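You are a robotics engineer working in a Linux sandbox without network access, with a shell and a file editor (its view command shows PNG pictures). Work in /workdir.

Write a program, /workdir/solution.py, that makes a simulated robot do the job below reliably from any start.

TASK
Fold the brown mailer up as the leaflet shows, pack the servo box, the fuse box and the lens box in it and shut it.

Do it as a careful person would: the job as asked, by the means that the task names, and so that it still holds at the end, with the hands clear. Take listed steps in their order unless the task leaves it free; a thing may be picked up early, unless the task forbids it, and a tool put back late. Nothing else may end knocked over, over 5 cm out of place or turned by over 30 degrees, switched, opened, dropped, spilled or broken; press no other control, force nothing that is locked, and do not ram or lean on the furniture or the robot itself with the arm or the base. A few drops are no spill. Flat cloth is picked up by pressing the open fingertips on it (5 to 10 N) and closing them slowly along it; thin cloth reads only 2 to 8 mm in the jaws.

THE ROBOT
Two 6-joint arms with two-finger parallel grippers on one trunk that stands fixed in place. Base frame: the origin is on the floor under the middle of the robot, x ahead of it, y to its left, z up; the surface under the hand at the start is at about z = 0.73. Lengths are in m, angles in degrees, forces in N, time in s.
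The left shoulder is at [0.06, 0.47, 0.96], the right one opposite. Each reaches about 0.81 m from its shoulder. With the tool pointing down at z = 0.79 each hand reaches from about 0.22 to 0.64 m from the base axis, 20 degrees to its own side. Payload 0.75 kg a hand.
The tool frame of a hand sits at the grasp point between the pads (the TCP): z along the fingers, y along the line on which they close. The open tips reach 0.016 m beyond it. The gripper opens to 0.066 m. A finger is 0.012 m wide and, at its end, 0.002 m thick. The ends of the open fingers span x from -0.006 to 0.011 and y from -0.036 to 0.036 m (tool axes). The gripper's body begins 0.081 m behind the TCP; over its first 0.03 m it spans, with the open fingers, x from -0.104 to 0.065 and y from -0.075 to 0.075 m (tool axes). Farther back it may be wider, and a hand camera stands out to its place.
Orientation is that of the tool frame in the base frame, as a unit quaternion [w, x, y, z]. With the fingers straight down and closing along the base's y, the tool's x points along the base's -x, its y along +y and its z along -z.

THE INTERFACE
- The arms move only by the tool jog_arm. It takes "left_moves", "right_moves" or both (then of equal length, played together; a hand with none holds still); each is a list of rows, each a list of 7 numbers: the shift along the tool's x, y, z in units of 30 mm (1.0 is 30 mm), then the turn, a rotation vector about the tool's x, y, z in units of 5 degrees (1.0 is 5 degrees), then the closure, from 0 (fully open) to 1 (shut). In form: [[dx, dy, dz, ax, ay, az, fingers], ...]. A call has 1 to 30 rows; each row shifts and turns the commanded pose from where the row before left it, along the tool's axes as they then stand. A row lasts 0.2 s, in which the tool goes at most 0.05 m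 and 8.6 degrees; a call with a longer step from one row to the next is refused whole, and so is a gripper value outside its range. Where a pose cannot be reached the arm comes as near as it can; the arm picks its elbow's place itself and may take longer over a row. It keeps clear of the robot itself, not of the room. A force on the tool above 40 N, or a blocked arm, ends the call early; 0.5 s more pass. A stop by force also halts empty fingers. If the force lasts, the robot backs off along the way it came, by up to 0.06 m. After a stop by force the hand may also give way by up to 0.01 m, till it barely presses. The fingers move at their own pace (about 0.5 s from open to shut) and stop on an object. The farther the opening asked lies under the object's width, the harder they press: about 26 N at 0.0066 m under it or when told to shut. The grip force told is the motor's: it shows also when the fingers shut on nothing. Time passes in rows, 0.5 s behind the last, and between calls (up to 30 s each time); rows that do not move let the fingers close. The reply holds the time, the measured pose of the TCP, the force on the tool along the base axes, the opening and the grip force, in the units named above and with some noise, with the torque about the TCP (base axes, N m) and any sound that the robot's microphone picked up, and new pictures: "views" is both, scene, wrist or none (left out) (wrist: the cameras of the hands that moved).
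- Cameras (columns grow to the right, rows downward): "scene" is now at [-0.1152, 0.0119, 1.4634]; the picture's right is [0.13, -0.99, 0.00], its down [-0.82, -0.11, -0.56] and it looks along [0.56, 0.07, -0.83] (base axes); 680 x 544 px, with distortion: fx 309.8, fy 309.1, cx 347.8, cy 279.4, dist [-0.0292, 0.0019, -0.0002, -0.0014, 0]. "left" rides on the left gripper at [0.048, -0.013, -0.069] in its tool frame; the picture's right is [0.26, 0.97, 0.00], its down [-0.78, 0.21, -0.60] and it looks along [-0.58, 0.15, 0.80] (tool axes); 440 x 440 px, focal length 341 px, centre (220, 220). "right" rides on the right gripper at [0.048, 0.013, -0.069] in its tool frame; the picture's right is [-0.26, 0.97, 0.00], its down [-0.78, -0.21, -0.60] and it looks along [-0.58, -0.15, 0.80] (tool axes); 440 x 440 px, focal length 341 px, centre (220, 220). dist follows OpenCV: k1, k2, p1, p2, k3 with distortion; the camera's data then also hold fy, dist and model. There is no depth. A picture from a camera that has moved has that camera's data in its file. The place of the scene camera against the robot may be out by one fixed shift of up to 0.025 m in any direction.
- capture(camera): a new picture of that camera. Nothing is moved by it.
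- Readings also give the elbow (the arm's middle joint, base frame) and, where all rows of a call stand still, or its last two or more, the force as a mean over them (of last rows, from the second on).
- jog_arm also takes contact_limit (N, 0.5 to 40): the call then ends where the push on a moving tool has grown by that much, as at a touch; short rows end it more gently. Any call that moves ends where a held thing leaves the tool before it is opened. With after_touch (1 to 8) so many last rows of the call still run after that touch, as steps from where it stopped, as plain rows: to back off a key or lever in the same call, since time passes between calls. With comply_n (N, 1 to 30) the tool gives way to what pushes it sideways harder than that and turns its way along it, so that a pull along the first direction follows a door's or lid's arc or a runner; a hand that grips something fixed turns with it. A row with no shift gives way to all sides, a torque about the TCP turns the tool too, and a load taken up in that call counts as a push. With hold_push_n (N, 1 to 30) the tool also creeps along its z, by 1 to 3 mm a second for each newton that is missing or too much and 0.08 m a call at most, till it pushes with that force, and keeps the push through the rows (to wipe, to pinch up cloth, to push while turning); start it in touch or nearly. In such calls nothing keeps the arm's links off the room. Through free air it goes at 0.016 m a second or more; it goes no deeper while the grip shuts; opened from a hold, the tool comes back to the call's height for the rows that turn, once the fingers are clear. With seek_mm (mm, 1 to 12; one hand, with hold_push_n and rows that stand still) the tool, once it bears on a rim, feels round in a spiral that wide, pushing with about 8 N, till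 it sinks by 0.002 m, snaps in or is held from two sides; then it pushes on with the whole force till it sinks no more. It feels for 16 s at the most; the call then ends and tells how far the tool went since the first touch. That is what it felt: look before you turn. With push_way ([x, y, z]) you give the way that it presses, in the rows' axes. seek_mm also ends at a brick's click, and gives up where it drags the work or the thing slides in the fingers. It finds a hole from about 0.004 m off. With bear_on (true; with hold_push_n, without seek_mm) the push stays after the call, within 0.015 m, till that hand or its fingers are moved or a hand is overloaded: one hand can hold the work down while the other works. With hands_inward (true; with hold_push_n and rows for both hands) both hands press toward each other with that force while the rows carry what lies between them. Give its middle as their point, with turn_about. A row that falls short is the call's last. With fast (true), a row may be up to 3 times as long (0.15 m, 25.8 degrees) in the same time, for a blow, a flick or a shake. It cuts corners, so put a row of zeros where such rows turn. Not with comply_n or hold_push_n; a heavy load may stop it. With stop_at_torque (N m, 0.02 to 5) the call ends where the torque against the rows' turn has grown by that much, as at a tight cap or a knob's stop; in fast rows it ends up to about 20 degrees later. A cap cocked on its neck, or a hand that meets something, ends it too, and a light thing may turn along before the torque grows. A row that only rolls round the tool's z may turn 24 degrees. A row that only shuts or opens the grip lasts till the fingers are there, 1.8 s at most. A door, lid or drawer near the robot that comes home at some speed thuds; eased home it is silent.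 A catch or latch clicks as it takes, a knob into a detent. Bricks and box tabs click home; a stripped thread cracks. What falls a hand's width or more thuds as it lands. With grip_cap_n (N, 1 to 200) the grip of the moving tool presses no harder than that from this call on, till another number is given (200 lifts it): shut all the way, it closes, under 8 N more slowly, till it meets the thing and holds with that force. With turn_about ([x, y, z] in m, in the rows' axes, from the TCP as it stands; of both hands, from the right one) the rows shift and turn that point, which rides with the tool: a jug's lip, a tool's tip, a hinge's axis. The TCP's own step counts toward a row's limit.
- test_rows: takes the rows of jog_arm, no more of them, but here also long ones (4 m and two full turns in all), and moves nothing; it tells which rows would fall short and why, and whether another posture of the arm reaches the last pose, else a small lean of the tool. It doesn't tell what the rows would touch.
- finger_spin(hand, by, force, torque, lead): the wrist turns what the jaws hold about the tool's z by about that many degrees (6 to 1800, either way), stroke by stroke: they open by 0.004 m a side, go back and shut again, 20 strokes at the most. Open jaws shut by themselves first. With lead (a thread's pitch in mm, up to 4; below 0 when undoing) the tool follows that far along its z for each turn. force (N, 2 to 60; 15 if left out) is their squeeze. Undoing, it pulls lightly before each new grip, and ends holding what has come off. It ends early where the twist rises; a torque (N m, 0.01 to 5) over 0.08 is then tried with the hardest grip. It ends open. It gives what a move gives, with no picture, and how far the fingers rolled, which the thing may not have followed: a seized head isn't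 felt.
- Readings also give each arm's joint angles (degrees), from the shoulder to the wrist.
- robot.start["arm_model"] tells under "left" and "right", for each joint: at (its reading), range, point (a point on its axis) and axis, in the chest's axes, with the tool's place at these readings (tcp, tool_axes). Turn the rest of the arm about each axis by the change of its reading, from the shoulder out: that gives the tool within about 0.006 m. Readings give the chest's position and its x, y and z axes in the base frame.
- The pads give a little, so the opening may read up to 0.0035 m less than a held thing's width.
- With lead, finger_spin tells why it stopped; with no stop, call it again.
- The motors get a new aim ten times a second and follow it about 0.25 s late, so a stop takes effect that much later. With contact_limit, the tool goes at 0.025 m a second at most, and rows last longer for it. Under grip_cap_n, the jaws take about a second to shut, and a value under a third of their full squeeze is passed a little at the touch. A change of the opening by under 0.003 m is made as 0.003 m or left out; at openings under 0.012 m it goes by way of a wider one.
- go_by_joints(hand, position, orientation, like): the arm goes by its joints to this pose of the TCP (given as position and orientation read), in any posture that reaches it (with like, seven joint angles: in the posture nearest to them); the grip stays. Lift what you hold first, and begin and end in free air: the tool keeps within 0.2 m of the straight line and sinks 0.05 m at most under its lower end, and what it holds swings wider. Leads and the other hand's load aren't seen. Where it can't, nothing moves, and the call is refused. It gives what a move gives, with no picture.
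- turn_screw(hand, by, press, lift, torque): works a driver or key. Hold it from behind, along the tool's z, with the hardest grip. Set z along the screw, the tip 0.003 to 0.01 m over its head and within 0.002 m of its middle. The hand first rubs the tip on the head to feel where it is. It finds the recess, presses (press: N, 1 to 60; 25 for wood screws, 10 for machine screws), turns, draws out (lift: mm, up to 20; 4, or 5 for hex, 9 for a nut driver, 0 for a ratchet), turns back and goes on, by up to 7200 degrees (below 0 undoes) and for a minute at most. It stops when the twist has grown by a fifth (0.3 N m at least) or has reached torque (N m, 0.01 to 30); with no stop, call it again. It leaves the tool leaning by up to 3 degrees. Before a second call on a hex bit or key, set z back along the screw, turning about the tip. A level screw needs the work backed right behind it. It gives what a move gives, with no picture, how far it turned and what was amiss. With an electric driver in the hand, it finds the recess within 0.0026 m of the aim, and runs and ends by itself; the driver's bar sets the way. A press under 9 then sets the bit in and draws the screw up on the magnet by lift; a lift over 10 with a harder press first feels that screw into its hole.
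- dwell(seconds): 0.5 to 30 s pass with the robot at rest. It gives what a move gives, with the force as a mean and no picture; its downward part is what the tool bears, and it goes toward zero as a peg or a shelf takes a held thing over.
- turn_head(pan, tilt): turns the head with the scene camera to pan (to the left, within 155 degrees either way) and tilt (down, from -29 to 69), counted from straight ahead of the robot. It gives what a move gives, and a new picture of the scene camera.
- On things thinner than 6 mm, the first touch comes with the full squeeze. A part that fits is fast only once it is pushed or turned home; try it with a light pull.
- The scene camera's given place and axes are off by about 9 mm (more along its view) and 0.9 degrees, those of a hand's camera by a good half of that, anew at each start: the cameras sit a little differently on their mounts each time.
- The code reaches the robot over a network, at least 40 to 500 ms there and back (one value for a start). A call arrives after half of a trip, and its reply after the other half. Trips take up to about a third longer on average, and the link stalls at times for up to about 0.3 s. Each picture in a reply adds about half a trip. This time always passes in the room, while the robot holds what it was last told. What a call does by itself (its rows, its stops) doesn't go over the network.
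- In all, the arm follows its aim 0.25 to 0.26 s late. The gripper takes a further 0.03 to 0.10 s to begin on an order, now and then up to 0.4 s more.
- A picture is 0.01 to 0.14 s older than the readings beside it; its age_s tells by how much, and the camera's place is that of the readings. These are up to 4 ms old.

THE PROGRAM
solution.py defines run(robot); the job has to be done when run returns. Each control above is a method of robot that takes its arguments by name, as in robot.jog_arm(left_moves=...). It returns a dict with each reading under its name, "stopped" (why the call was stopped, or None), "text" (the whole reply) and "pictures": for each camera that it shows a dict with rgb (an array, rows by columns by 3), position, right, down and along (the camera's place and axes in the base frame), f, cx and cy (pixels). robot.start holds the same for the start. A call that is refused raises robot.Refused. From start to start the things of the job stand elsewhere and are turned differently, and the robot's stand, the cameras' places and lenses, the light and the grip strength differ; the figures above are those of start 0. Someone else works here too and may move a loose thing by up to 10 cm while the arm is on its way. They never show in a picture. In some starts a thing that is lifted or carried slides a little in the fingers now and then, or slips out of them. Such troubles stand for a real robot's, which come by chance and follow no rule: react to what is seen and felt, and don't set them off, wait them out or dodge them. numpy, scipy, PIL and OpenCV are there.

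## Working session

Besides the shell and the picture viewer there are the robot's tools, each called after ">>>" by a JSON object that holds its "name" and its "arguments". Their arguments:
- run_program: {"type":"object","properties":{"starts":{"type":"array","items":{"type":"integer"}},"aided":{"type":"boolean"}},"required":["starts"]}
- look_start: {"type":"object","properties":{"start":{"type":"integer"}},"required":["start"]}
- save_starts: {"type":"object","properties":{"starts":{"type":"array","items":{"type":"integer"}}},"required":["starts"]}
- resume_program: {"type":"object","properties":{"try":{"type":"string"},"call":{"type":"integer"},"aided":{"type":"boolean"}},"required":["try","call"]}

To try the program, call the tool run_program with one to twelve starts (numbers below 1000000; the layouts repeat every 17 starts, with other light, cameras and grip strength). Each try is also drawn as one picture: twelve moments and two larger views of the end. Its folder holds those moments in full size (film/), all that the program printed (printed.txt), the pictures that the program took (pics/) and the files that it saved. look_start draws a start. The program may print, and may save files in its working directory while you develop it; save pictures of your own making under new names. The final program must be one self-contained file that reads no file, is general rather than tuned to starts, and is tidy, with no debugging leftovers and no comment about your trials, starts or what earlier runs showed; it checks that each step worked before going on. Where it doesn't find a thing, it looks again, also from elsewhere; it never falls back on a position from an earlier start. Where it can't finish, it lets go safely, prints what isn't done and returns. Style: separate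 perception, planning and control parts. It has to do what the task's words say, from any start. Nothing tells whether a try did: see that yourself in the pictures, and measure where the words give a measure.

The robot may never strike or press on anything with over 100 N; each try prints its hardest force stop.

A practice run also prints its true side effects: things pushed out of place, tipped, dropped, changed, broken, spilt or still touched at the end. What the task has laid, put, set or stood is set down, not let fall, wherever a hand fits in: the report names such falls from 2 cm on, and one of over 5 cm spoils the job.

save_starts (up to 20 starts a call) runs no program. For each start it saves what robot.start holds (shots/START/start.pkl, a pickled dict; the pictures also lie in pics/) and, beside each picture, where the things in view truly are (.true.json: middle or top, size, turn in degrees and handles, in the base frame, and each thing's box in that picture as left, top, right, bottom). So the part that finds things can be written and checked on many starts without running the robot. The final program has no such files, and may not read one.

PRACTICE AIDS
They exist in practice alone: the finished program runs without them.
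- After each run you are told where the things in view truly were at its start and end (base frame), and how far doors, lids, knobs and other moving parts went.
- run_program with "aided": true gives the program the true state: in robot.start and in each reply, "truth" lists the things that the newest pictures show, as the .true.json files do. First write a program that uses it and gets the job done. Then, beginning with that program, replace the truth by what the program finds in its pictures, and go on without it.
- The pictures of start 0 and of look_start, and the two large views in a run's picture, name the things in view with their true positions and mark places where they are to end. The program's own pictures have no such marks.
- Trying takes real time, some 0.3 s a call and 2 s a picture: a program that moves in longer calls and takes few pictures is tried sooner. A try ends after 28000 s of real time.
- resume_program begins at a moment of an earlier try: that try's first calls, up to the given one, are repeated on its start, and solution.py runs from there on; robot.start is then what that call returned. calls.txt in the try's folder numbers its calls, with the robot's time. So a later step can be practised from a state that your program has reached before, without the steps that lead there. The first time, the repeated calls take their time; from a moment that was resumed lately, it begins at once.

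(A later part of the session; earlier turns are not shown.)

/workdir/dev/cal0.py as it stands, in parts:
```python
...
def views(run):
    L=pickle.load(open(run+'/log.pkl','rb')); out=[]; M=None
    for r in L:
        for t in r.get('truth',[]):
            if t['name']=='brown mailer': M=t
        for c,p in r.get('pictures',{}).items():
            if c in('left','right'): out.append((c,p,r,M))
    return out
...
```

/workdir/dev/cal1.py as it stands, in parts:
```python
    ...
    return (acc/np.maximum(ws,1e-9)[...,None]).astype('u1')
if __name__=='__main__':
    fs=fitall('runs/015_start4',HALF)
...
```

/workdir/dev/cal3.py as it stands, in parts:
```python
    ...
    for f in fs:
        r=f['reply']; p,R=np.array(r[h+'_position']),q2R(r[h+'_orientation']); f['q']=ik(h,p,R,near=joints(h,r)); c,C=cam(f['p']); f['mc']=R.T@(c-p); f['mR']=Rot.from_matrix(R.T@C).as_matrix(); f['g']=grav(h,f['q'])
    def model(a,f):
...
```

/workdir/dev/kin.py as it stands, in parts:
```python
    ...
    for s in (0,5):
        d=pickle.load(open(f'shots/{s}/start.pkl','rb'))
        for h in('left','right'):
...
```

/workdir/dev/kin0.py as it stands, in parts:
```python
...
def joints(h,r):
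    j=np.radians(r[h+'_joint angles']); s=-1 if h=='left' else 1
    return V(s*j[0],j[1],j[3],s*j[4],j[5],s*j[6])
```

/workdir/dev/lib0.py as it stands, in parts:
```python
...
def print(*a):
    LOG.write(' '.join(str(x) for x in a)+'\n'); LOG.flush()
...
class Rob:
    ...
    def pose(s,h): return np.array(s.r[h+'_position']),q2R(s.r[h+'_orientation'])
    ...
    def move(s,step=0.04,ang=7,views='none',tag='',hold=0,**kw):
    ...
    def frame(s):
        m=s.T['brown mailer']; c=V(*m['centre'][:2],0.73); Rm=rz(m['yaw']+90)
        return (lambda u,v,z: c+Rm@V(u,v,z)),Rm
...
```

View /tmp/m.png

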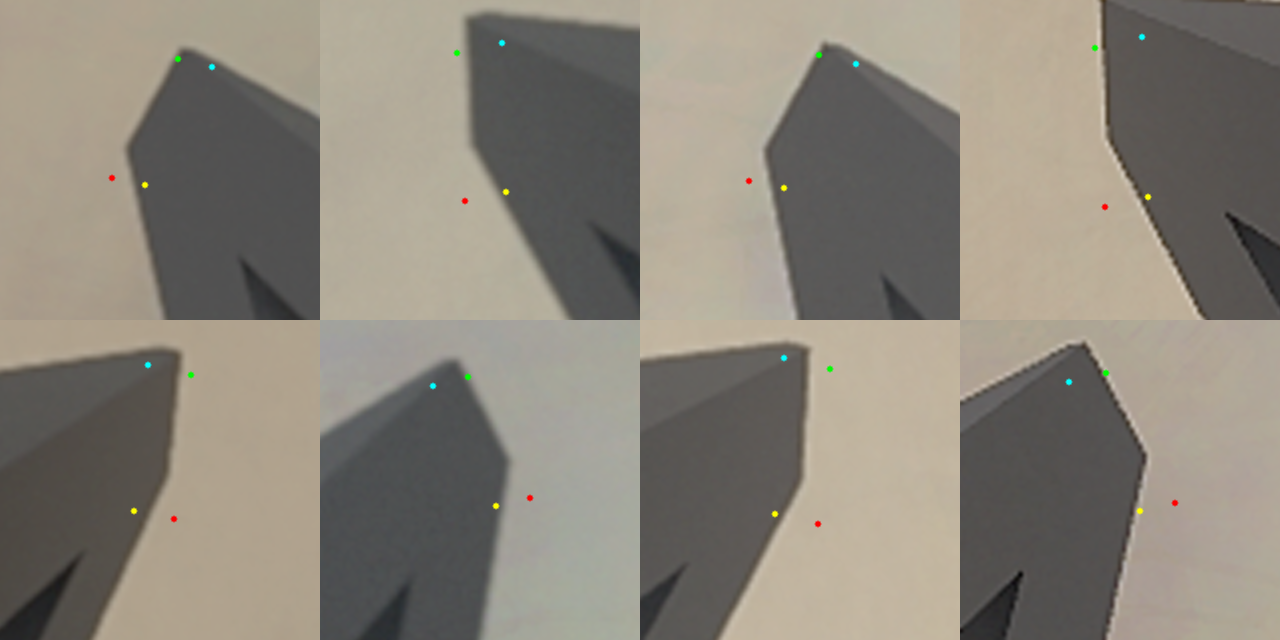

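```bash
cd /workdir; cat > dev/maps.py <<'E'
import pickle,numpy as np,cv2
def top(p,res=0.003,z=0.733):
    xs=np.arange(0.75,0.1,-res); ys=np.arange(0.6,-0.42,-res); X,Y=np.meshgrid(xs,ys,indexing='ij')
    R=np.array([p['right'],p['down'],p['along']]); P=np.stack([X,Y,0*X+z],-1).reshape(-1,3)
    x,_=cv2.projectPoints((P-p['position'])@R.T,np.zeros(3),np.zeros(3),np.array([[p['f'],0,p['cx']],[0,p['fy'],p['cy']],[0,0,1]]),np.array(p['dist'],float))
    return cv2.remap(p['rgb'],x.reshape(X.shape+(2,)).astype('f4'),None,cv2.INTER_LINEAR)
if __name__=='__main__':
  ims=[]
  for s in range(17):
    if s==4: continue
    p=pickle.load(open(f'shots/{s}/start.pkl','rb'))['pictures']['scene']; m=top(p,0.0032).copy()
    px=lambda x,y:(int((0.6-y)/0.0032),int((0.75-x)/0.0032))
    cv2.line(m,px(0.1,0),px(0.75,0),(255,0,0),1)
    for x in(0.3,0.6): cv2.line(m,px(x,0.03),px(x,-0.03),(255,0,0),1)
    cv2.putText(m,str(s),(3,195),0,0.6,(255,255,0),2); ims.append(m)
  cv2.imwrite('/tmp/m.png',np.vstack([np.hstack(ims[i:i+4]) for i in range(0,16,4)])[:,:,::-1])
E
python3 dev/maps.py
```

```text
(no output)
```

View /tmp/m.png

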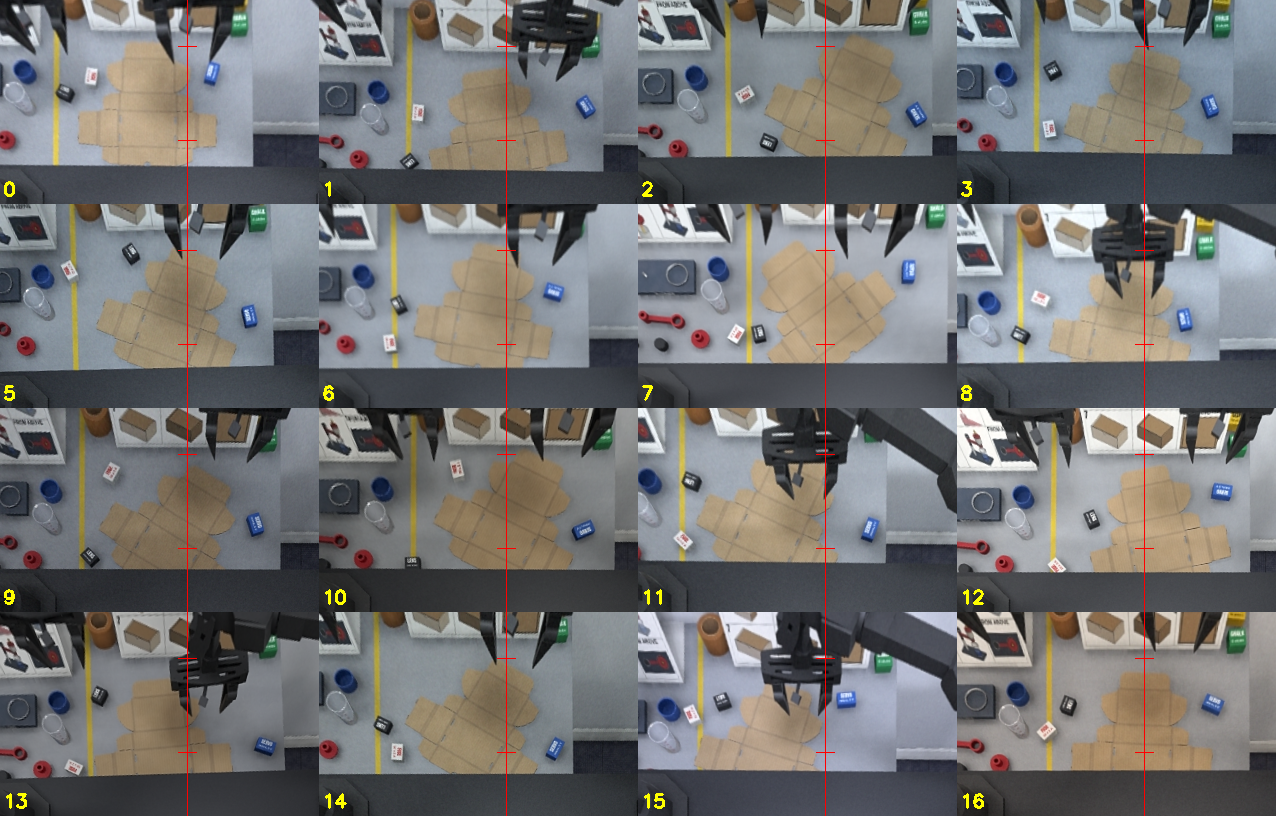

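```bash
mkdir -p /workdir/src; cd /workdir/src
cat > a_geom.py <<'E'
import cv2
import numpy as np
from scipy.ndimage import map_coordinates
from scipy.spatial.transform import Rotation

# ----------------------------------------------------------------------------
# Geometry and arm kinematics
# ----------------------------------------------------------------------------

MM = 0.001
TABLE = 0.73
X, Y, Z = np.eye(3)
DOWN = np.diag([-1.0, 1.0, -1.0])
SIDE = {"left": 1, "right": -1}
OTHER = {"left": "right", "right": "left"}


class Failure(Exception):
    """A step that cannot be completed."""


def vec(*values):
    return np.array(values, float)


def turn(axis, angle):
    """Rotation matrix about a unit axis (radians)."""
    k = np.array([[0, -axis[2], axis[1]], [axis[2], 0, -axis[0]], [-axis[1], axis[0], 0]])
    return np.eye(3) + np.sin(angle) * k + (1 - np.cos(angle)) * k @ k


def rot(axis, degrees):
    return turn(axis, np.radians(degrees))


def from_rotvec(v):
    angle = np.linalg.norm(v)
    return turn(v / angle, angle) if angle > 1e-12 else np.eye(3)


def to_rotvec(matrix):
    return Rotation.from_matrix(matrix).as_rotvec()


def wrap(angle, period=2 * np.pi):
    return (angle + period / 2) % period - period / 2


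SHOULDER = {"left": vec(0.06, 0.47, 0.96), "right": vec(0.06, -0.47, 0.96)}
UPPER_ARM, UPPER_ARM_SKEW = np.hypot(0.05955, 0.3), np.arctan2(0.05955, 0.3)
FOREARM, WRIST_TO_TCP = 0.3, 0.1997
FLANGE = np.array([[0, 0, 1.0], [0, 1, 0], [-1, 0, 0]])


def chain(hand, q):
    """Tool position, tool axes, and a point and the axis of each joint."""
    shoulder, waist = SHOULDER[hand], turn(Z, q[0])
    elbow = shoulder + waist @ turn(Y, q[1] + UPPER_ARM_SKEW) @ (UPPER_ARM * Z)
    forearm = waist @ turn(Y, q[1] + q[2] - np.pi / 2)
    wrist = elbow + FOREARM * forearm[:, 0]
    rolled = forearm @ turn(X, q[3])
    axes = rolled @ turn(Y, q[4]) @ turn(X, q[5]) @ FLANGE
    points = np.array([shoulder, shoulder, elbow, wrist, wrist, wrist])
    directions = np.array([Z, waist[:, 1], waist[:, 1], forearm[:, 0], rolled[:, 1], axes[:, 2]])
    return wrist + WRIST_TO_TCP * axes[:, 2], axes, points, directions


def inverse_kinematics(hand, position, axes, near):
    """The joint angles nearest to `near` that give this tool pose, or None."""
    d = position - WRIST_TO_TCP * axes[:, 2] - SHOULDER[hand]
    cosine = (d @ d - UPPER_ARM ** 2 - FOREARM ** 2) / (2 * UPPER_ARM * FOREARM)
    if abs(cosine) > 1:
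        return None
    bend, waist = np.arccos(cosine), np.arctan2(d[1], d[0])
    shoulder = (np.arctan2(np.hypot(d[0], d[1]), d[2]) - UPPER_ARM_SKEW
                - np.arctan2(FOREARM * np.sin(bend), UPPER_ARM + FOREARM * cosine))
    elbow = bend + UPPER_ARM_SKEW
    m = (turn(Z, waist) @ turn(Y, shoulder + elbow - np.pi / 2)).T @ axes @ FLANGE.T
    roll, pitch, spin = np.arctan2(m[1, 0], -m[2, 0]), np.arccos(np.clip(m[0, 0], -1, 1)), np.arctan2(m[0, 1], m[0, 2])
    options = [near + wrap(vec(waist, shoulder, elbow, *wrist) - near)
               for wrist in ((roll, pitch, spin), (roll + np.pi, -pitch, spin + np.pi))]
    return min(options, key=lambda q: np.abs(q - near).sum())


def read_pose(reply, hand):
    w, x, y, z = reply[hand + "_orientation"]
    return vec(*reply[hand + "_position"]), Rotation.from_quat([x, y, z, w]).as_matrix()


def read_joints(reply, hand):
    """Joint angles as the motors read them, refined by the finer reading of the tool's pose."""
    j, s = np.radians(reply[hand + "_joint angles"]), -SIDE[hand]
    coarse = vec(s * j[0], j[1], j[3], s * j[4], j[5], s * j[6])
    fine = inverse_kinematics(hand, *read_pose(reply, hand), coarse)
    return coarse if fine is None else fine

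E
cat > b_model.py <<'E'

# ----------------------------------------------------------------------------
# The mailer: a tree of rigid panels. Its frame stands on the table under the
# middle of the floor, with u toward the lid, v to the left and z up.
# ----------------------------------------------------------------------------

CARD = 3 * MM


class Panel:
    """One panel as it lies in the flat blank; a positive fold lifts it off the table."""

    def __init__(self, parent, hinge, outward, outline):
        self.parent = parent
        self.hinge = vec(hinge[0] * MM, hinge[1] * MM, CARD / 2)
        self.outward = vec(*outward, 0)
        self.axis = np.cross(self.outward, Z)
        self.outline = np.array([(u * MM, v * MM, CARD / 2) for u, v in outline])


def mirrored(half):
    return half + [(u, -v) for u, v in reversed(half)]


def make_panels():
    panels = {
        "floor": Panel(None, (0, 0), (1, 0), mirrored([(-56.5, 93), (56.5, 93)])),
        "front": Panel("floor", (-56.5, 0), (-1, 0),
                       mirrored([(-106, 4), (-110, 9.5), (-115.7, 11.5), (-115.7, 89.7), (-56.5, 89.7)])),
        "back": Panel("floor", (56.5, 0), (1, 0), mirrored([(56.5, 89.7), (115.8, 89.7)])),
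        "lid": Panel("back", (115.8, 0), (1, 0), mirrored([(115.8, 82), (225.5, 82)])),
        "tuck": Panel("lid", (225.5, 0), (1, 0),
                      mirrored([(225.5, 78), (260.3, 78), (269, 74.7), (275.3, 68.7), (279.3, 60)])),
    }
    ear = [(60.4, 89.7), (60.4, 137), (64.5, 141.5), (98.6, 141.5), (112.3, 116.6), (114.6, 89.7)]
    wing = [(118.8, 82), (121.7, 95), (128.3, 104.8), (137.6, 114), (147.9, 122), (165.5, 132.4),
            (202.4, 132.4), (220.3, 82)]
    inner = [(-54, 159), (-51.3, 216), (-41, 216), (-39, 219), (-20, 219), (-18, 216)]
    inner += [(-u, v) for u, v in reversed(inner)]
    for side, s in SIDE.items():
        for name, parent, v, outline in (
                ("front ear", "front", 89.7, [(-u, v) for u, v in ear]),
                ("back ear", "back", 89.7, ear),
                ("wing", "lid", 82, wing),
                ("outer", "floor", 93, [(-58, 93), (-58, 152.3), (58, 152.3), (58, 93)]),
                ("top", side + " outer", 152.3, [(-54.3, 152.3), (-54, 159), (54, 159), (54.3, 152.3)]),
                ("inner", side + " top", 159, inner)):
            panels[f"{side} {name}"] = Panel(parent, (0, s * v), (0, s), [(a, s * b) for a, b in outline])
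    return panels


PANELS = make_panels()
HINGES = list(PANELS)[1:]


def lineage(name):
    """The hinges between the floor and this panel."""
    return [] if name == "floor" else lineage(PANELS[name].parent) + [name]


def panel_frames(origin, axes, folds):
    """For each panel the rotation and shift that take its flat coordinates to the base frame."""
    frames = {"floor": (axes, origin)}
    for name in HINGES:
        panel = PANELS[name]
        rotation, shift = frames[panel.parent]
        folded = rotation @ turn(panel.axis, folds[name])
        frames[name] = folded, shift + (rotation - folded) @ panel.hinge
    return frames


def inside_outline(outline, points):
    """Which points lie within a polygon (first two coordinates)."""
    a, b = outline[:, None, :2], np.roll(outline, -1, 0)[:, None, :2]
    u, v = points[..., 0], points[..., 1]
    crosses = (a[..., 1] > v) != (b[..., 1] > v)
    along = (v - a[..., 1]) / np.where(crosses, b[..., 1] - a[..., 1], 1)
    return (crosses & (u < a[..., 0] + along * (b[..., 0] - a[..., 0]))).sum(0) % 2 == 1


def rim_samples(spacing=4 * MM):
    """Points along the cut edges: panel, flat place, outward normal, and free room beyond."""
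    samples = []
    for name, panel in PANELS.items():
        for a, b in zip(panel.outline, np.roll(panel.outline, -1, 0)):
            length = np.linalg.norm(b - a)
            if length < 6 * MM:
                continue
            normal = np.cross((b - a) / length, Z)
            if inside_outline(panel.outline, ((a + b) / 2 + 0.3 * MM * normal)[None])[0]:
                normal = -normal
            count = int(length / spacing)
            samples += [(name, a + (b - a) * (k + 1) / (count + 1), normal) for k in range(count)]
    names, points, normals = (np.array(column) for column in zip(*samples))
    covered = [np.any([inside_outline(p.outline, points + reach * normals) for p in PANELS.values()], 0)
               for reach in (0.5 * MM, 4 * MM)]
    keep = ~covered[0]
    return names[keep], points[keep], normals[keep], ~covered[1][keep]

E
cat > c_belief.py <<'E'

# ----------------------------------------------------------------------------
# Perception
# ----------------------------------------------------------------------------

def box_corners(low, high):
    return np.array([(x, y, z) for x in (low[0], high[0]) for y in (low[1], high[1]) for z in (low[2], high[2])]) * MM


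TIP = vec(1.5, 0, 16) * MM
FULL_OPENING = 0.066
FINGER = np.array([(-4.5, 0, 16), (7.5, 0, 16), (-4.5, 2, 16), (7.5, 2, 16),
                   (-14, 0, -60), (20, 0, -60), (-14, 28, -60), (20, 28, -60),
                   (-14, 0, -82), (20, 0, -82), (-14, 32, -82), (20, 32, -82)]) * MM
HAND_BODY = [box_corners((-30, -75, -118), (25, 75, -81)), box_corners((-32, -32, -215), (28, 32, -110)),
             box_corners((-106, -24, -135), (-30, 24, -85)), box_corners((42, -28, -95), (68, 28, -66))]


def finger_corners(opening):
    return [(FINGER + Y * opening / 2) * (1, s, 1) for s in (1, -1)]


class View:
    """A picture with the readings that belong to it."""

    def __init__(self, name, reply):
        picture = reply["pictures"][name]
        self.name, self.rgb = name, np.ascontiguousarray(picture["rgb"])
        self.focal = vec(picture["f"], picture.get("fy", picture["f"]))
        self.centre = vec(picture["cx"], picture["cy"])
        self.dist = picture.get("dist", np.zeros(5))
        self.position = vec(*picture["position"])
        self.axes = Rotation.from_matrix(np.array([picture[k] for k in ("right", "down", "along")]).T).as_matrix()
        self.joints = {hand: read_joints(reply, hand) for hand in SIDE}
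        self.opening = {hand: reply[hand + "_gripper_width"] for hand in SIDE}
        if name in SIDE:
            position, axes = read_pose(reply, name)
            self.position, self.axes = axes.T @ (self.position - position), axes.T @ self.axes
        self.smooth = cv2.GaussianBlur(self.rgb.astype(np.float32), (0, 0), 0.8)


class Camera:
    """A view's camera at an estimated pose."""

    def __init__(self, view, position, axes):
        self.view, self.position, self.axes = view, position, axes

    def depth(self, points):
        return (points - self.position) @ self.axes[:, 2]

    def project(self, points):
        local = (points - self.position) @ self.axes
        p = local[..., :2] / np.maximum(local[..., 2:], 0.005)
        k1, k2, p1, p2 = self.view.dist[:4]
        if k1:
            p = np.clip(p, -2, 2)
            x, y, r2 = p[..., 0], p[..., 1], (p * p).sum(-1)
            p = p * (1 + k1 * r2 + k2 * r2 * r2)[..., None] + np.stack(
                [2 * p1 * x * y + p2 * (r2 + 2 * x * x), p1 * (r2 + 2 * y * y) + 2 * p2 * x * y], -1)
        return p * self.view.focal + self.view.centre

    def gradient(self, points, normals):
        """How many pixels along `normals` the points' pictures move for each metre that they move."""
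        here = self.project(points)
        return np.stack([((self.project(points + 1e-5 * d) - here) * normals).sum(-1) / 1e-5 for d in (X, Y, Z)], -1)


POSE = slice(0, 3)
FOLD = {name: 3 + k for k, name in enumerate(HINGES)}
ZEROS = {"left": slice(19, 25), "right": slice(25, 31)}
MOUNT = {"left": slice(31, 37), "right": slice(37, 43), "scene": slice(43, 49)}
JITTER = slice(49, 55)


class Belief:
    """Gaussian estimate of the mailer's pose and folds, the joints' zero errors and the cameras' mounts.

    The last six entries hold the pose error of the one picture that is being fitted.
    """

    def __init__(self):
        self.x = np.zeros(JITTER.stop)
        spread = np.full(JITTER.stop, 1e-4)
        spread[POSE] = 0.3, 0.3, 1.0
        for hand in SIDE:
            spread[ZEROS[hand]] = np.radians([1.2, 0.7, 0.7, 3.5, 2.0, 3.0])
            spread[MOUNT[hand]] = [4 * MM] * 3 + [0.007] * 3
        spread[MOUNT["scene"]] = [15 * MM] * 3 + [0.012] * 3
        self.cov = np.diag(spread ** 2)

    def copy(self):
        other = Belief()
        other.x, other.cov = self.x.copy(), self.cov.copy()
        return other

    def reset(self, index, value, spread):
        self.x[index] = value
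        self.cov[index, :] = 0
        self.cov[:, index] = 0
        self.loosen(index, spread)

    def loosen(self, index, spread):
        extra = np.zeros(len(self.x))
        extra[index] = np.square(spread)
        self.cov += np.diag(extra)

    def spread(self, index):
        return np.sqrt(np.diag(self.cov)[index])

    @property
    def origin(self):
        return vec(self.x[0], self.x[1], TABLE)

    @property
    def axes(self):
        return turn(Z, self.x[2])

    def fold(self, name):
        return np.degrees(self.x[FOLD[name]])

    def frames(self, folds=None):
        angles = {name: self.x[k] for name, k in FOLD.items()}
        angles.update({name: np.radians(angle) for name, angle in (folds or {}).items()})
        return panel_frames(self.origin, self.axes, angles)

    def point(self, u, v, z, panel="floor", folds=None):
        """Where a point of a panel is, given in flat coordinates (mm); `folds` overrides angles."""
        rotation, shift = self.frames(folds)[panel]
        return rotation @ vec(u, v, z) * MM + shift

    def arm(self, hand, joints):
        return chain(hand, joints + self.x[ZEROS[hand]])

    def camera(self, view):
        mount, jitter = self.x[MOUNT[view.name]], self.x[JITTER]
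        position, axes = view.position + mount[:3], from_rotvec(mount[3:]) @ view.axes
        if view.name in SIDE:
            tool, tool_axes = self.arm(view.name, view.joints[view.name])[:2]
            position, axes = tool + tool_axes @ position, tool_axes @ axes
        return Camera(view, position + jitter[:3], from_rotvec(jitter[3:]) @ axes)

    def jacobian(self, view, panels, points, gradients):
        """Change of measurements with the state, given their gradients in the places of panel points."""
        rows = np.zeros((len(points), len(self.x)))

        def swing(pivot, axis):
            return (np.cross(axis, points - pivot) * gradients).sum(1)

        rows[:, :2], rows[:, 2] = gradients[:, :2], swing(self.origin, Z)
        frames = self.frames()
        for name, column in FOLD.items():
            moved = np.isin(panels, [p for p in PANELS if name in lineage(p)])
            rotation, shift = frames[name]
            rows[:, column] = moved * swing(rotation @ PANELS[name].hinge + shift, rotation @ PANELS[name].axis)
        eye, carrier = self.camera(view).position, np.eye(3)
        if view.name in SIDE:
            _, carrier, pivots, directions = self.arm(view.name, view.joints[view.name])
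            rows[:, ZEROS[view.name]] = -np.stack([swing(*joint) for joint in zip(pivots, directions)], 1)
        for columns, axes in ((MOUNT[view.name], carrier), (JITTER, np.eye(3))):
            rows[:, columns] = -np.hstack([gradients @ axes, np.cross(points - eye, gradients) @ axes])
        return rows


def robot_mask(belief, view):
    """The pixels that the hands and forearms may cover."""
    camera, mask = belief.camera(view), np.zeros(view.rgb.shape[:2], np.uint8)
    for hand in SIDE:
        tool, axes, pivots, _ = belief.arm(hand, view.joints[hand])
        parts = finger_corners(view.opening[hand])
        solids = [tool + part @ axes.T for part in (parts if hand == view.name else parts + HAND_BODY)]
        if hand != view.name:
            solids.append(np.vstack([pivots[k] + box_corners([-30] * 3, [30] * 3) for k in (2, 3)]))
        for solid in solids:
            between = np.vstack([(solid[:, None] * t + solid * (1 - t)).reshape(-1, 3) for t in (0.2, 0.5, 1)])
            between = between[camera.depth(between) > 0.015]
            if len(between):
                cv2.fillConvexPoly(mask, cv2.convexHull(camera.project(between).astype(np.int32)), 1)
    dark = view.smooth.max(2) < 75
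    near = cv2.dilate(mask, np.ones((41, 41), np.uint8)) > 0
    solid_dark = cv2.morphologyEx((dark & near).astype(np.uint8), cv2.MORPH_OPEN, np.ones((7, 7), np.uint8))
    return cv2.dilate(mask | solid_dark, np.ones((9, 9), np.uint8))


def card_mask(view):
    """The pixels that have the colour of brown card."""
    red, green, blue = np.moveaxis(np.log(view.smooth + 4), 2, 0)
    warmth = red - blue
    return (warmth > 0.24) & (warmth < 0.85) & (red - green > 0.12 * warmth) & (red - green < 0.62 * warmth)


class TableMap:
    """A grid over the table, seen from above; rows run along x and columns along y."""

    def __init__(self, cell):
        self.cell, self.corner = cell, vec(0.05, -0.5)
        rows, columns = np.mgrid[0:int(0.75 / cell), 0:int(1.15 / cell)]
        self.places = self.corner + cell * np.stack([rows, columns], -1)

    def sample(self, camera, image, height):
        points = np.dstack([self.places, np.full(self.places.shape[:2], TABLE + height)])
        pixels = np.where(camera.depth(points)[..., None] > 0.03, camera.project(points), -9)
        return cv2.remap(image.astype(np.float32), pixels.astype(np.float32), None, cv2.INTER_LINEAR)


def match_blank(belief, view, yaws):
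    """Where the flat blank seems to lie in a view: x, y, yaw and the share of it that is matched."""
    grid, half = TableMap(4 * MM), 78
    evidence = np.where(robot_mask(belief, view) | (view.smooth.max(2) < 60), 0, np.where(card_mask(view), 1, -1))
    evidence = np.pad(grid.sample(belief.camera(view), evidence, CARD), half)
    best = (-np.inf,)
    for yaw in yaws:
        shape = np.zeros((2 * half + 1,) * 2, np.uint8)
        for panel in PANELS.values():
            cells = (panel.outline @ turn(Z, yaw).T)[:, 1::-1] / grid.cell + half
            cv2.fillPoly(shape, [np.round(16 * cells).astype(np.int32)], 1, shift=4)
        template = 2 * shape.astype(np.float32) - cv2.dilate(shape, np.ones((13, 13), np.uint8))
        scores = cv2.matchTemplate(evidence, template, cv2.TM_CCORR) / np.abs(template).sum()
        cell = np.unravel_index(np.argmax(scores), scores.shape)
        best = max(best, (scores[cell], *grid.places[cell], yaw))
    return vec(*best[1:]), best[0]


RIM_PANELS, RIM_POINTS, RIM_NORMALS, RIM_OPEN = rim_samples()


def find_steps(image, mask, pixels, normals, reach):
    """Offsets along the normals at which the image falls most steeply, and which of them are clear."""
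    offsets = np.arange(-np.ceil(reach.max()) - 3, np.ceil(reach.max()) + 3.1, 0.5)
    line = pixels[:, None] + offsets[:, None] * normals[:, None]
    where = [line[..., 1], line[..., 0]]
    values = np.where(map_coordinates(mask, where, order=0, cval=1), np.nan, map_coordinates(image, where, order=1))
    fall, offsets = np.nan_to_num(values[:, :-6] - values[:, 6:]), offsets[3:-3]
    score = fall * np.exp(-0.5 * (offsets / reach[:, None]) ** 2) * (np.abs(offsets) < reach[:, None] + 1)
    peak = np.clip(score.argmax(1), 1, len(offsets) - 2)
    before, at, after = (fall[np.arange(len(pixels)), peak + k] for k in (-1, 0, 1))
    fine = np.clip(0.5 * (before - after) / np.minimum(before - 2 * at + after, -1e-6), -1, 1)
    return offsets[peak] + 0.5 * fine, (at > 14) & (before > 0) & (after > 0)


def fit_blank(belief, view, seen_at=None):
    """The belief after fitting the flat blank's outline in a view, and the number of edge points that agree.

    `seen_at` is the pose that the blank seems to have in this view; the fit begins there.
    """
    prior = belief.copy()
    prior.reset(JITTER, 0, [0.5 * MM] * 3 + [0.002] * 3)
    fit, information = prior.copy(), np.linalg.inv(prior.cov)
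    mask, image = robot_mask(prior, view), view.smooth[..., 0] - view.smooth[..., 2]
    panels, flat, outward = RIM_PANELS[RIM_OPEN], RIM_POINTS[RIM_OPEN] + Z * CARD / 2, RIM_NORMALS[RIM_OPEN]
    agreeing = 0
    for reach in (14, 14, 10, 7, 5, 3, 3):
        camera, points = fit.camera(view), fit.origin + flat @ fit.axes.T
        guess, axes = points, fit.axes
        if seen_at is not None:
            axes = turn(Z, seen_at[2])
            guess, seen_at = vec(*seen_at[:2], TABLE) + flat @ axes.T, None
        pixels = camera.project(guess)
        tangents = camera.project(guess + 1e-4 * np.cross(Z, outward) @ axes.T) - pixels
        normals = tangents[:, ::-1] * (-1, 1) / (np.linalg.norm(tangents, axis=1, keepdims=True) + 1e-12)
        normals *= np.sign(((camera.project(guess + 1e-4 * outward @ axes.T) - pixels) * normals).sum(1))[:, None]
        offsets, good = find_steps(image, mask, pixels, normals, np.full(len(pixels), reach))
        good &= camera.depth(guess) > 0.03
        if good.sum() < 25:
            return belief, 0
        edges, normals = (pixels + offsets[:, None] * normals)[good], normals[good]
        noise, errors = max(0.5, reach / 5), offsets[good]
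        for _ in range(3):
            weights = 0.25 / (noise ** 2 + errors ** 2)
            camera, points = fit.camera(view), fit.origin + flat[good] @ fit.axes.T
            errors = ((edges - camera.project(points)) * normals).sum(1)
            rows = fit.jacobian(view, panels[good], points, camera.gradient(points, normals))
            fit.cov = np.linalg.inv(information + rows.T @ (weights[:, None] * rows))
            step = fit.cov @ (rows.T @ (weights * errors) - information @ (fit.x - prior.x))
            fit.x += step
            errors = errors - rows @ step
        agreeing = int((np.abs(errors) < 1.2).sum())
    fit.reset(JITTER, 0, 1e-4)
    return fit, agreeing

E
cd /workdir; cat > dev/lib.py <<'E'
import glob,pickle,sys,time,json
def load(extra=()):
    ns={}
    for f in sorted(glob.glob('/workdir/src/[a-y]_*.py'))+list(extra): exec(compile(open(f).read(),f,'exec'),ns)
    return ns
globals().update({k:v for k,v in load().items() if not k.startswith('__')})
np.set_printoptions(precision=3,suppress=True,linewidth=200)
E
cat > /tmp/a.py <<'E'
import sys; sys.path.insert(0,'/workdir/dev')
from lib import *
for run in(4,6):
    L=pickle.load(open(f'runs/015_start{run}/log.pkl','rb')); b=Belief(); t=time.time()
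    v=View('scene',L[0]); p,s=match_blank(b,v,np.radians(np.arange(-180,180,3))); print(p,s,time.time()-t)
    b.reset(POSE,p,(0.05,0.05,0.3)); b,n=fit_blank(b,v); print(b.x[:3],n,b.spread(POSE))
    out=[]
    for r in L:
        for c in r.get('pictures',{}):
            if c=='scene': continue
            v=View(c,r); p,s=match_blank(b,v,b.x[2]+np.radians(np.arange(-12,13,3)))
            far=np.linalg.norm(p[:2]-b.x[:2])
            b2,n=fit_blank(b,v,p if b.spread(ZEROS[c]).max()>0.01 else None); out.append((c[0],round(float(s),2),int(far*1000),n))
            if n>60: b=b2
    print(out); print(b.x[:3],[t for t in L[0]['truth'] if t['name']=='brown mailer'][0]['centre'],time.time()-t)
    for h in SIDE: print(np.degrees(b.x[ZEROS[h]]),b.x[MOUNT[h]]*1000)
    print(b.x[MOUNT['scene']]*1000)
E
python3 /tmp/a.py
```

```text
[0.318 0.068 0.   ] 0.82460225 0.3153414726257324
[0.305 0.065 0.017] 271 [0.015 0.016 0.013]
[('r', 0.26, 12, 118), ('l', 0.12, 51, 0), ('r', 0.07, 205, 0), ('l', 0.12, 58, 0), ('l', 0.36, 15, 122), ('l', 0.21, 13, 70), ('l', 0.63, 10, 187), ('l', 0.33, 4, 86), ('l', 0.54, 3, 140), ('l', 0.26, 4, 0), ('l', 0.43, 3, 119), ('l', 0.53, 3, 132), ('l', 0.46, 3, 142), ('l', 0.44, 1, 81), ('l', 0.29, 4, 88), ('l', 0.21, 2, 67), ('l', 0.21, 4, 82), ('l', 0.38, 1, 170), ('l', 0.27, 4, 46), ('l', 0.47, 2, 146), ('l', 0.51, 2, 163), ('l', 0.53, 2, 152), ('l', 0.26, 4, 95), ('l', 0.43, 4, 133), ('l', 0.28, 4, 26), ('l', 0.45, 1, 177), ('r', 0.49, 16, 180), ('r', 0.31, 0, 87), ('r', 0.51, 3, 169), ('r', 0.2, 4, 97), ('r', 0.31, 5, 92), ('r', 0.3, 4, 104), ('r', 0.35, 1, 129), ('r', 0.31, 6, 76), ('r', 0.55, 7, 224), ('r', 0.4, 6, 156), ('r', 0.41, 5, 138), ('r', 0.39, 3, 153), ('r', 0.61, 2, 302), ('r', 0.32, 2, 108), ('r', 0.27, 6, 78), ('r', 0.5, 9, 149), ('r',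 0.27, 2, 130), ('r', 0.54, 3, 179), ('r', 0.2, 6, 30), ('r', 0.48, 2, 175), ('r', 0.31, 2, 61), ('r', 0.46, 3, 214)]
[0.308 0.059 0.003] [0.306, 0.06, 0.731] 5.504922389984131
[ 0.425 -0.263  0.295 -1.558 -1.184  1.102] [ 2.558 -6.663 -6.981 -7.806  7.204  1.189]
[-1.177 -0.242  0.238  2.332  0.019 -1.67 ] [ 3.178 -2.938 -5.116  2.758 -0.733  0.125]
[  3.17   -2.07  -19.595   1.353   0.801 -12.766]
[ 0.346  0.072 -0.157] 0.8062315 0.2706904411315918
[ 0.345  0.067 -0.167] 323 [0.015 0.016 0.012]
[('r', 0.53, 23, 179), ('l', 0.07, 182, 24), ('r', 0.07, 173, 0), ('l', 0.1, 91, 23), ('l', 0.4, 35, 107), ('l', 0.56, 3, 233), ('l', 0.2, 6, 63), ('l', 0.55, 14, 148), ('l', 0.43, 3, 186), ('l', 0.18, 94, 0), ('l', 0.41, 4, 130), ('l', 0.44, 8, 82), ('l', 0.45, 2, 127), ('l', 0.27, 16, 27), ('l', 0.29, 4, 87), ('l', 0.19, 1, 53), ('l', 0.2, 5, 81), ('l', 0.2, 1, 45), ('l', 0.46, 5, 128), ('l', 0.45, 4, 147), ('l', 0.44, 5, 142), ('l', 0.28, 5, 113), ('l', 0.36, 1, 133), ('l', 0.23, 4, 45), ('l', 0.39, 5, 116), ('l', 0.28, 3, 60), ('r', 0.51, 0, 182), ('r', 0.71, 2, 259), ('r', 0.22, 4, 103), ('r', 0.35, 6, 105), ('r', 0.3, 3, 101), ('r', 0.36, 0, 108), ('r', 0.32, 3, 79), ('r', 0.65, 0, 219), ('r', 0.45, 3, 150), ('r', 0.48, 4, 131), ('r', 0.46, 4, 163), ('r', 0.71, 0, 294), ('r', 0.39, 1, 141), ('r', 0.33, 4, 86), ('r', 0.28, 3, 87), ('r', 0.51, 1, 131), ('r', 0.32, 1, 132), ('r', 0.59, 2, 192), ('r', 0.17, 7, 0), ('r', 0.53, 2, 202), ('r', 0.32, 2, 54), ('r', 0.6, 1, 218)]
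[ 0.345  0.066 -0.173] [0.344, 0.061, 0.731] 5.706710338592529
[-1.856  0.267 -0.23   6.716 -0.012 -1.701] [ 0.038 -1.7    0.414 -2.964 -0.492 -0.179]
[-0.123  0.113 -0.441  1.308 -0.909 -3.788] [-2.797  1.677 -1.475  6.27  -2.83  -1.221]
[  0.495   1.344  -0.063 -11.203  -1.843  -5.269]
```

```bash
cd /workdir/src
sed -i 's/^import cv2$/from collections import namedtuple\n\nimport cv2/' a_geom.py
cat > k_control.py <<'E'

# ----------------------------------------------------------------------------
# Control
# ----------------------------------------------------------------------------

Pose = namedtuple("Pose", "position axes grip")
PLAY = np.radians([0.32, 0.62, 0.45, 0.15, 0.14, 0.15])


def at_tip(point, axes, grip=1.0, finger=0):
    """The pose that puts a fingertip at a point; finger is +1 or -1 along the tool's y, 0 for between."""
    return Pose(point - axes @ (TIP + Y * finger * FULL_OPENING / 2 * (1 - grip)), axes, grip)


def blend(a, b, share):
    swing = from_rotvec(share * to_rotvec(a.axes.T @ b.axes))
    return Pose(a.position + share * (b.position - a.position), a.axes @ swing, b.grip)


def steps_between(a, b, step, step_angle):
    angle = np.degrees(np.linalg.norm(to_rotvec(a.axes.T @ b.axes)))
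    return max(1, int(np.ceil(max(np.linalg.norm(b.position - a.position) / step, angle / step_angle) - 1e-6)))


def subdivide(paths, step, step_angle):
    """The paths of one or two hands, cut together into short steps; their first poses are left out."""
    length = max(len(path) for path in paths.values())
    paths = {hand: path + path[-1:] * (length - len(path)) for hand, path in paths.items()}
    fine = {hand: [] for hand in paths}
    for k in range(1, length):
        count = max(steps_between(path[k - 1], path[k], step, step_angle) for path in paths.values())
        for hand, path in paths.items():
            fine[hand] += [blend(path[k - 1], path[k], (i + 1) / count) for i in range(count)]
    return fine


def jog_row(a, b):
    shift = a.axes.T @ (b.position - a.position) / 0.03
    swing = np.degrees(to_rotvec(a.axes.T @ b.axes)) / 5
    return [float(value) for value in (*shift, *swing, b.grip)]


class Arm:
    """What an arm was last told: the true pose wanted, and the command that makes up for its errors."""

    def __init__(self, hand, goal, command, joints):
        self.hand, self.goal, self.command, self.joints = hand, goal, command, joints
        self.slack, self.trim = np.zeros(6), np.zeros(6)

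    def command_for(self, pose, zeros):
        true = inverse_kinematics(self.hand, pose.position, pose.axes, self.joints + zeros)
        if true is None:
            raise Failure(f"the {self.hand} arm cannot reach {np.round(pose.position, 3)}")
        joints = true - zeros + self.trim
        self.slack = np.clip(self.slack + 6 * (joints - self.joints), -PLAY, PLAY)
        self.joints, self.goal = joints, pose
        return Pose(*chain(self.hand, joints + self.slack)[:2], pose.grip)


class Rig:
    """Moves the hands in true coordinates, with the calibration held in the belief."""

    def __init__(self, robot):
        self.robot, self.reply, self.belief, self.arms = robot, robot.start, Belief(), {}
        for hand in SIDE:
            self.resync(hand, 0.0)

    def call(self, name, **arguments):
        reply = getattr(self.robot, name)(**arguments)
        self.reply = {**self.reply, "pictures": {}, **reply}
        return self.reply

    def resync(self, hand, grip, command=None):
        """Takes the arm's command to be its measured pose, as it is after a stop."""
        command = command or Pose(*read_pose(self.reply, hand), grip)
        self.arms[hand] = Arm(hand, self.pose(hand, grip), command, read_joints(self.reply, hand))

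    def pose(self, hand, grip=None):
        tool = self.belief.arm(hand, read_joints(self.reply, hand))[:2]
        return Pose(*tool, self.arms[hand].goal.grip if grip is None else grip)

    def goal(self, hand):
        return self.arms[hand].goal

    def opening(self, hand):
        return self.reply[hand + "_gripper_width"]

    def tip(self, hand, finger=0):
        position, axes, _ = self.pose(hand)
        return position + axes @ (TIP + Y * finger * self.opening(hand) / 2)

    def lag(self, hand):
        return self.pose(hand).position - self.goal(hand).position

    def jump(self, hand, pose):
        """Goes by the joints to a pose in free air; the command is then known exactly."""
        x, y, z, w = Rotation.from_matrix(pose.axes).as_quat()
        self.call("go_by_joints", hand=hand, position=[float(c) for c in pose.position],
                  orientation=[float(c) for c in (w, x, y, z)])
        grip = self.goal(hand).grip
        self.resync(hand, grip, pose._replace(grip=grip))

    def move(self, paths, step=0.03, step_angle=6.5, hold=0):
        """Moves one or both hands along straight lines through poses; False if the move was cut short."""
        wanted = subdivide({h: [self.goal(h)] + list(path) for h, path in paths.items()}, step, step_angle)
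        commands = {h: [self.arms[h].command] + [self.arms[h].command_for(p, self.belief.x[ZEROS[h]]) for p in path]
                    for h, path in wanted.items()}
        commands = {h: [self.arms[h].command] + path + path[-1:] * hold
                    for h, path in subdivide(commands, 0.048, 8.4).items()}
        for first in range(0, len(commands[next(iter(paths))]) - 1, 30):
            parts = {hand: path[first:first + 31] for hand, path in commands.items()}
            reply = self.call("jog_arm", **{hand + "_moves": [jog_row(a, b) for a, b in zip(part, part[1:])]
                                            for hand, part in parts.items()})
            for hand, part in parts.items():
                self.arms[hand].command = part[-1]
            if reply["stopped"] or "short" in reply["text"]:
                for hand, part in parts.items():
                    self.resync(hand, part[-1].grip)
                return False
        return True

    def go(self, hand, *poses, **options):
        return self.move({hand: poses}, **options)

    def shift(self, hand, by, **options):
        goal = self.goal(hand)
        return self.go(hand, goal._replace(position=goal.position + by), **options)

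    def grip(self, hand, grip, hold=2):
        return self.go(hand, self.goal(hand)._replace(grip=grip), hold=hold)

    def settle(self, *hands, within=0.8 * MM):
        """Works off what the free hands trail behind their goals."""
        for _ in range(3):
            late = [hand for hand in hands if np.linalg.norm(self.lag(hand)) > within]
            if not late:
                return
            for hand in late:
                arm = self.arms[hand]
                error = arm.joints - arm.trim - read_joints(self.reply, hand)
                arm.trim = np.clip(arm.trim + 0.8 * error, -0.03, 0.03)
            self.move({hand: [self.goal(hand)] for hand in late})

    def land(self, hands, press):
        """Lowers hands that hover over something until their goals lie `press` under where they rest."""
        for _ in range(8):
            missing = {hand: press - self.lag(hand)[2] for hand in hands}
            paths = {hand: [self.goal(hand)._replace(position=self.goal(hand).position - Z * (gap + 0.3 * MM))]
                     for hand, gap in missing.items() if gap > 0.4 * MM}
            if not paths:
                return
            self.move(paths, step=3 * MM)
        raise Failure("a hand found nothing to rest on")

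    def view(self, camera):
        return View(camera, self.call("capture", camera=camera))

E
cd /workdir
cat > dev/hook.py <<'E'

import pickle, base64, zlib, time as _time
np.set_printoptions(precision=1, suppress=True, linewidth=200)
LOG = open('log.txt', 'w')
_print = print
def print(*a):
    LOG.write(' '.join(str(x) for x in a) + '\n'); LOG.flush()
def fmt(v, n=0): return ','.join(f'{x:.{n}f}' for x in v)
TRUE_NAME = {'front': 'front wall', 'back': 'back wall', 'lid': 'lid', 'tuck': 'tuck flap'}
for _s in SIDE:
    TRUE_NAME.update({_s + ' front ear': _s + ' front ear', _s + ' back ear': _s + ' back ear', _s + ' wing': _s + ' lid wing',
                      _s + ' outer': _s + ' outer wall', _s + ' top': _s + ' wall top', _s + ' inner': _s + ' inner wall'})
def short(n): return ''.join(w[0] for w in n.split())
class Dev:
    calls = 0; truth = {}; seen = set(); log = []; verbose = True; tag = ''
def absorb(r):
    Dev.seen = set()
    for t in r.get('truth', []):
        n = t['name'].replace('brown mailer ', ''); Dev.truth[n] = t; Dev.seen.add(n)
def true_folds(seen=False): return {n: Dev.truth[t]['now'] for n, t in TRUE_NAME.items() if t in Dev.truth and (not seen or t in Dev.seen)}
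def true_text():
    m = Dev.truth.get('brown mailer')
    if not m: return ''
    return f"M{fmt(1000*vec(*m['centre']))},{m['yaw']+90:.0f},t{m['tilt']:.0f} " + ' '.join(f"{short(n)}={a:.0f}" for n, a in true_folds(True).items() if abs(a) > 0.9)
_call = Rig.call
def call(self, name, **kw):
    r = _call(self, name, **kw); Dev.calls += 1; absorb(r)
    hands = [h for h in SIDE if h + '_moves' in kw]
    Dev.log.append(dict(n=Dev.calls, name=name, reply={k: v for k, v in r.items() if k not in ('truth',)}, truth=dict(Dev.truth), seen=set(Dev.seen), x=self.belief.x.copy(), cov=self.belief.cov.copy() if name == 'capture' else None,
                        arms={h: (self.arms[h].joints.copy(), self.arms[h].slack.copy(), self.arms[h].trim.copy()) for h in hands}, tag=Dev.tag))
    extra = [l[:110] for l in r['text'].split('\n') if not l.startswith(('time', 'left_', 'right_', 'chest', 'head pan', 'left joints allow', 'right joints allow')) and 'stops so far' not in l]
    if name == 'capture': extra = [kw['camera']]
    out = f"#{Dev.calls} {Dev.tag}"
    for h in hands:
        out += f" {h[0]}:{fmt(1000*self.belief.axes.T@(self.tip(h)-self.belief.origin))} e{fmt(1000*self.lag(h))} F{fmt(r[h+'_contact_force'])} w{1000*self.opening(h):.0f}"
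    if Dev.verbose or (extra and name != 'capture'): print(out, true_text(), *extra)
    return r
Rig.call = call
def cheat(rig, pose=True):
    b = rig.belief
    for n, a in true_folds().items(): b.reset(FOLD[n], np.radians(a), 1e-4)
    if pose:
        m = Dev.truth['brown mailer']; src = [vec(0, 0)]; dst = [vec(*m['centre'][:2])]
        fr = panel_frames(np.zeros(3), np.eye(3), {n: b.x[k] for n, k in FOLD.items()})
        piv = {'front': (-56.5, 0), 'back': (56.5, 0), 'left outer': (0, 93), 'right outer': (0, -93)}
        for n, p in piv.items():
            if TRUE_NAME[n] in Dev.seen: src.append(vec(*p) * MM); dst.append(vec(*Dev.truth[TRUE_NAME[n]]['pivot'][:2]))
        src, dst = np.array(src), np.array(dst); a, c = src - src.mean(0), dst - dst.mean(0); y0 = np.radians(m['yaw'] + 90)
        yaw = np.arctan2((a[:, 0] * c[:, 1] - a[:, 1] * c[:, 0]).sum() + 0.004 * np.sin(y0), (a * c).sum() + 0.004 * np.cos(y0))
        return vec(*(dst.mean(0) - turn(Z, yaw)[:2, :2] @ src.mean(0)), yaw)
def sync(rig):
    rig.belief.reset(POSE, cheat(rig), (0.5 * MM, 0.5 * MM, 0.005))
def checkpoint(rig, name, extra=None):
    arms = {h: dict(a.__dict__, goal=tuple(a.goal), command=tuple(a.command)) for h, a in rig.arms.items()}
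    pickle.dump(dict(calls=Dev.calls, truth=Dev.truth, x=rig.belief.x, cov=rig.belief.cov, arms=arms, extra=extra), open(f'state_{name}.pkl', 'wb'))
    print(f'== {name} at call {Dev.calls}', true_text())
def begin(robot):
    rig = Rig(robot); extra = None
    if STATE:
        s = pickle.loads(zlib.decompress(base64.b64decode(STATE)))
        Dev.calls, Dev.truth, rig.belief.x, rig.belief.cov, extra = s['calls'], s['truth'], s['x'], s['cov'], s['extra']
        for h, a in s['arms'].items(): rig.arms[h].__dict__.update(a, goal=Pose(*a['goal']), command=Pose(*a['command']))
    absorb(robot.start)
    return rig, extra
def run(robot):
    rig, extra = begin(robot)
    try: main(rig, extra)
    except Exception:
        import traceback; print(traceback.format_exc()); _print('FAILED')
    pickle.dump(Dev.log, open('log.pkl', 'wb'))
E
cat > dev/mk.py <<'E'
#!/usr/bin/env python3
"""mk.py experiment.py [run stage]: src + hook + experiment -> solution.py"""
import sys,glob,zlib,base64,pickle,py_compile
src=''.join(open(f).read() for f in sorted(glob.glob('/workdir/src/[a-y]_*.py')))
state=''
if len(sys.argv)>2:
    d=sorted(glob.glob('/workdir/runs/'+sys.argv[2]+'*'))[0]; raw=open(f'{d}/state_{sys.argv[3]}.pkl','rb').read(); state=base64.b64encode(zlib.compress(raw)).decode()
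    print('resume',d.split('/')[-1],'call',pickle.loads(raw)['calls'])
open('/workdir/solution.py','w').write(src+f'\nSTATE="{state}"\n'+open('/workdir/dev/hook.py').read()+''.join(open('/workdir/dev/'+f).read() for f in sys.argv[1].split(',')))
py_compile.compile('/workdir/solution.py',doraise=True)
E
chmod +x dev/mk.py
cat > dev/x1.py <<'E'
def tool(hand, lean, pitch=0, spin=0):
    """lean: top toward own side; pitch: top toward +x; spin 90: camera toward own side"""
    s = SIDE[hand]
    return rot(Y, pitch) @ rot(X, -s * lean) @ rot(Z, -s * spin) @ DOWN
def look_pose(hand, target, distance, axes, grip=0.0):
    s = SIDE[hand]
    return Pose(target - axes @ (vec(0.048, -s * 0.013, -0.069) + distance * vec(-0.58, s * 0.15, 0.80)), axes, grip)
def home(hand): return Pose(vec(0.33, SIDE[hand] * 0.30, 0.96), DOWN, 0.0)
def calibrate(rig):
    for h in SIDE: rig.jump(h, home(h))
    v = rig.view('scene'); b = rig.belief
    p, s = match_blank(b, v, np.radians(np.arange(-180, 180, 3)))
    b.reset(POSE, p, (0.05, 0.05, 0.3)); b, n = fit_blank(b, v)
    t = cheat(rig); H = np.eye(55)[:3]; K = b.cov @ H.T @ np.linalg.inv(H @ b.cov @ H.T + np.diag([0.0004, 0.0004, 0.004]) ** 2)
    b.x += K @ (t - b.x[:3]); b.cov = b.cov - K @ H @ b.cov; rig.belief = b
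    for h, s in SIDE.items():
        for lean, pitch, spin, aim, dist in ((15, 20, 0, (120, 30), 0.3), (35, 0, -20, (130, 60), 0.2), (5, 0, 40, (40, 70), 0.26), (0, 0, 90, (60, 40), 0.3), (5, -15, 150, (30, 100), 0.24), (35, -25, 180, (20, 110), 0.2), (0, -20, 100, (140, 90), 0.18), (-10, 10, 50, (60, 120), 0.18)):
            rig.go(h, look_pose(h, rig.belief.point(aim[0], s * aim[1], 0), dist, tool(h, lean, pitch, spin)), hold=1)
            v = rig.view(h); b = rig.belief
            p, sc = match_blank(b, v, b.x[2] + np.radians(np.arange(-12, 13, 3)))
            b2, n = fit_blank(b, v, p if b.spread(ZEROS[h]).max() > 0.015 else None)
            if n > 60: rig.belief = b2
            print(h, round(float(sc), 2), n, fmt(np.degrees(rig.belief.x[ZEROS[h]]), 1), fmt(1000 * rig.belief.x[MOUNT[h]], 1), fmt(1000 * rig.belief.spread(MOUNT[h]), 1))
        rig.go(h, home(h))
def main(rig, extra):
    Dev.verbose = False
    calibrate(rig); checkpoint(rig, 'cal')
    for h, s in SIDE.items():
        rig.go(h, look_pose(h, rig.belief.point(50, 0, 0), 0.14, tool(h, 0, 15, 20)))
        for g in (0, 0.3, 0.6, 0.85): rig.grip(h, g); rig.view(h); print(g, rig.opening(h))
        rig.go(h, home(h))
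    rig.go('right', Pose(vec(0.36, -0.05, 0.86), DOWN, 0))
    rig.go('left', look_pose('left', vec(0.36, -0.05, 0.95), 0.33, tool('left', 54, 0, 90)), hold=1); rig.view('left')
    rig.go('right', Pose(vec(0.36, -0.05, 0.86), tool('right', 0, 0, 90), 0), hold=1); rig.view('left')
E
dev/mk.py x1.py
```

```text
(no output)
```

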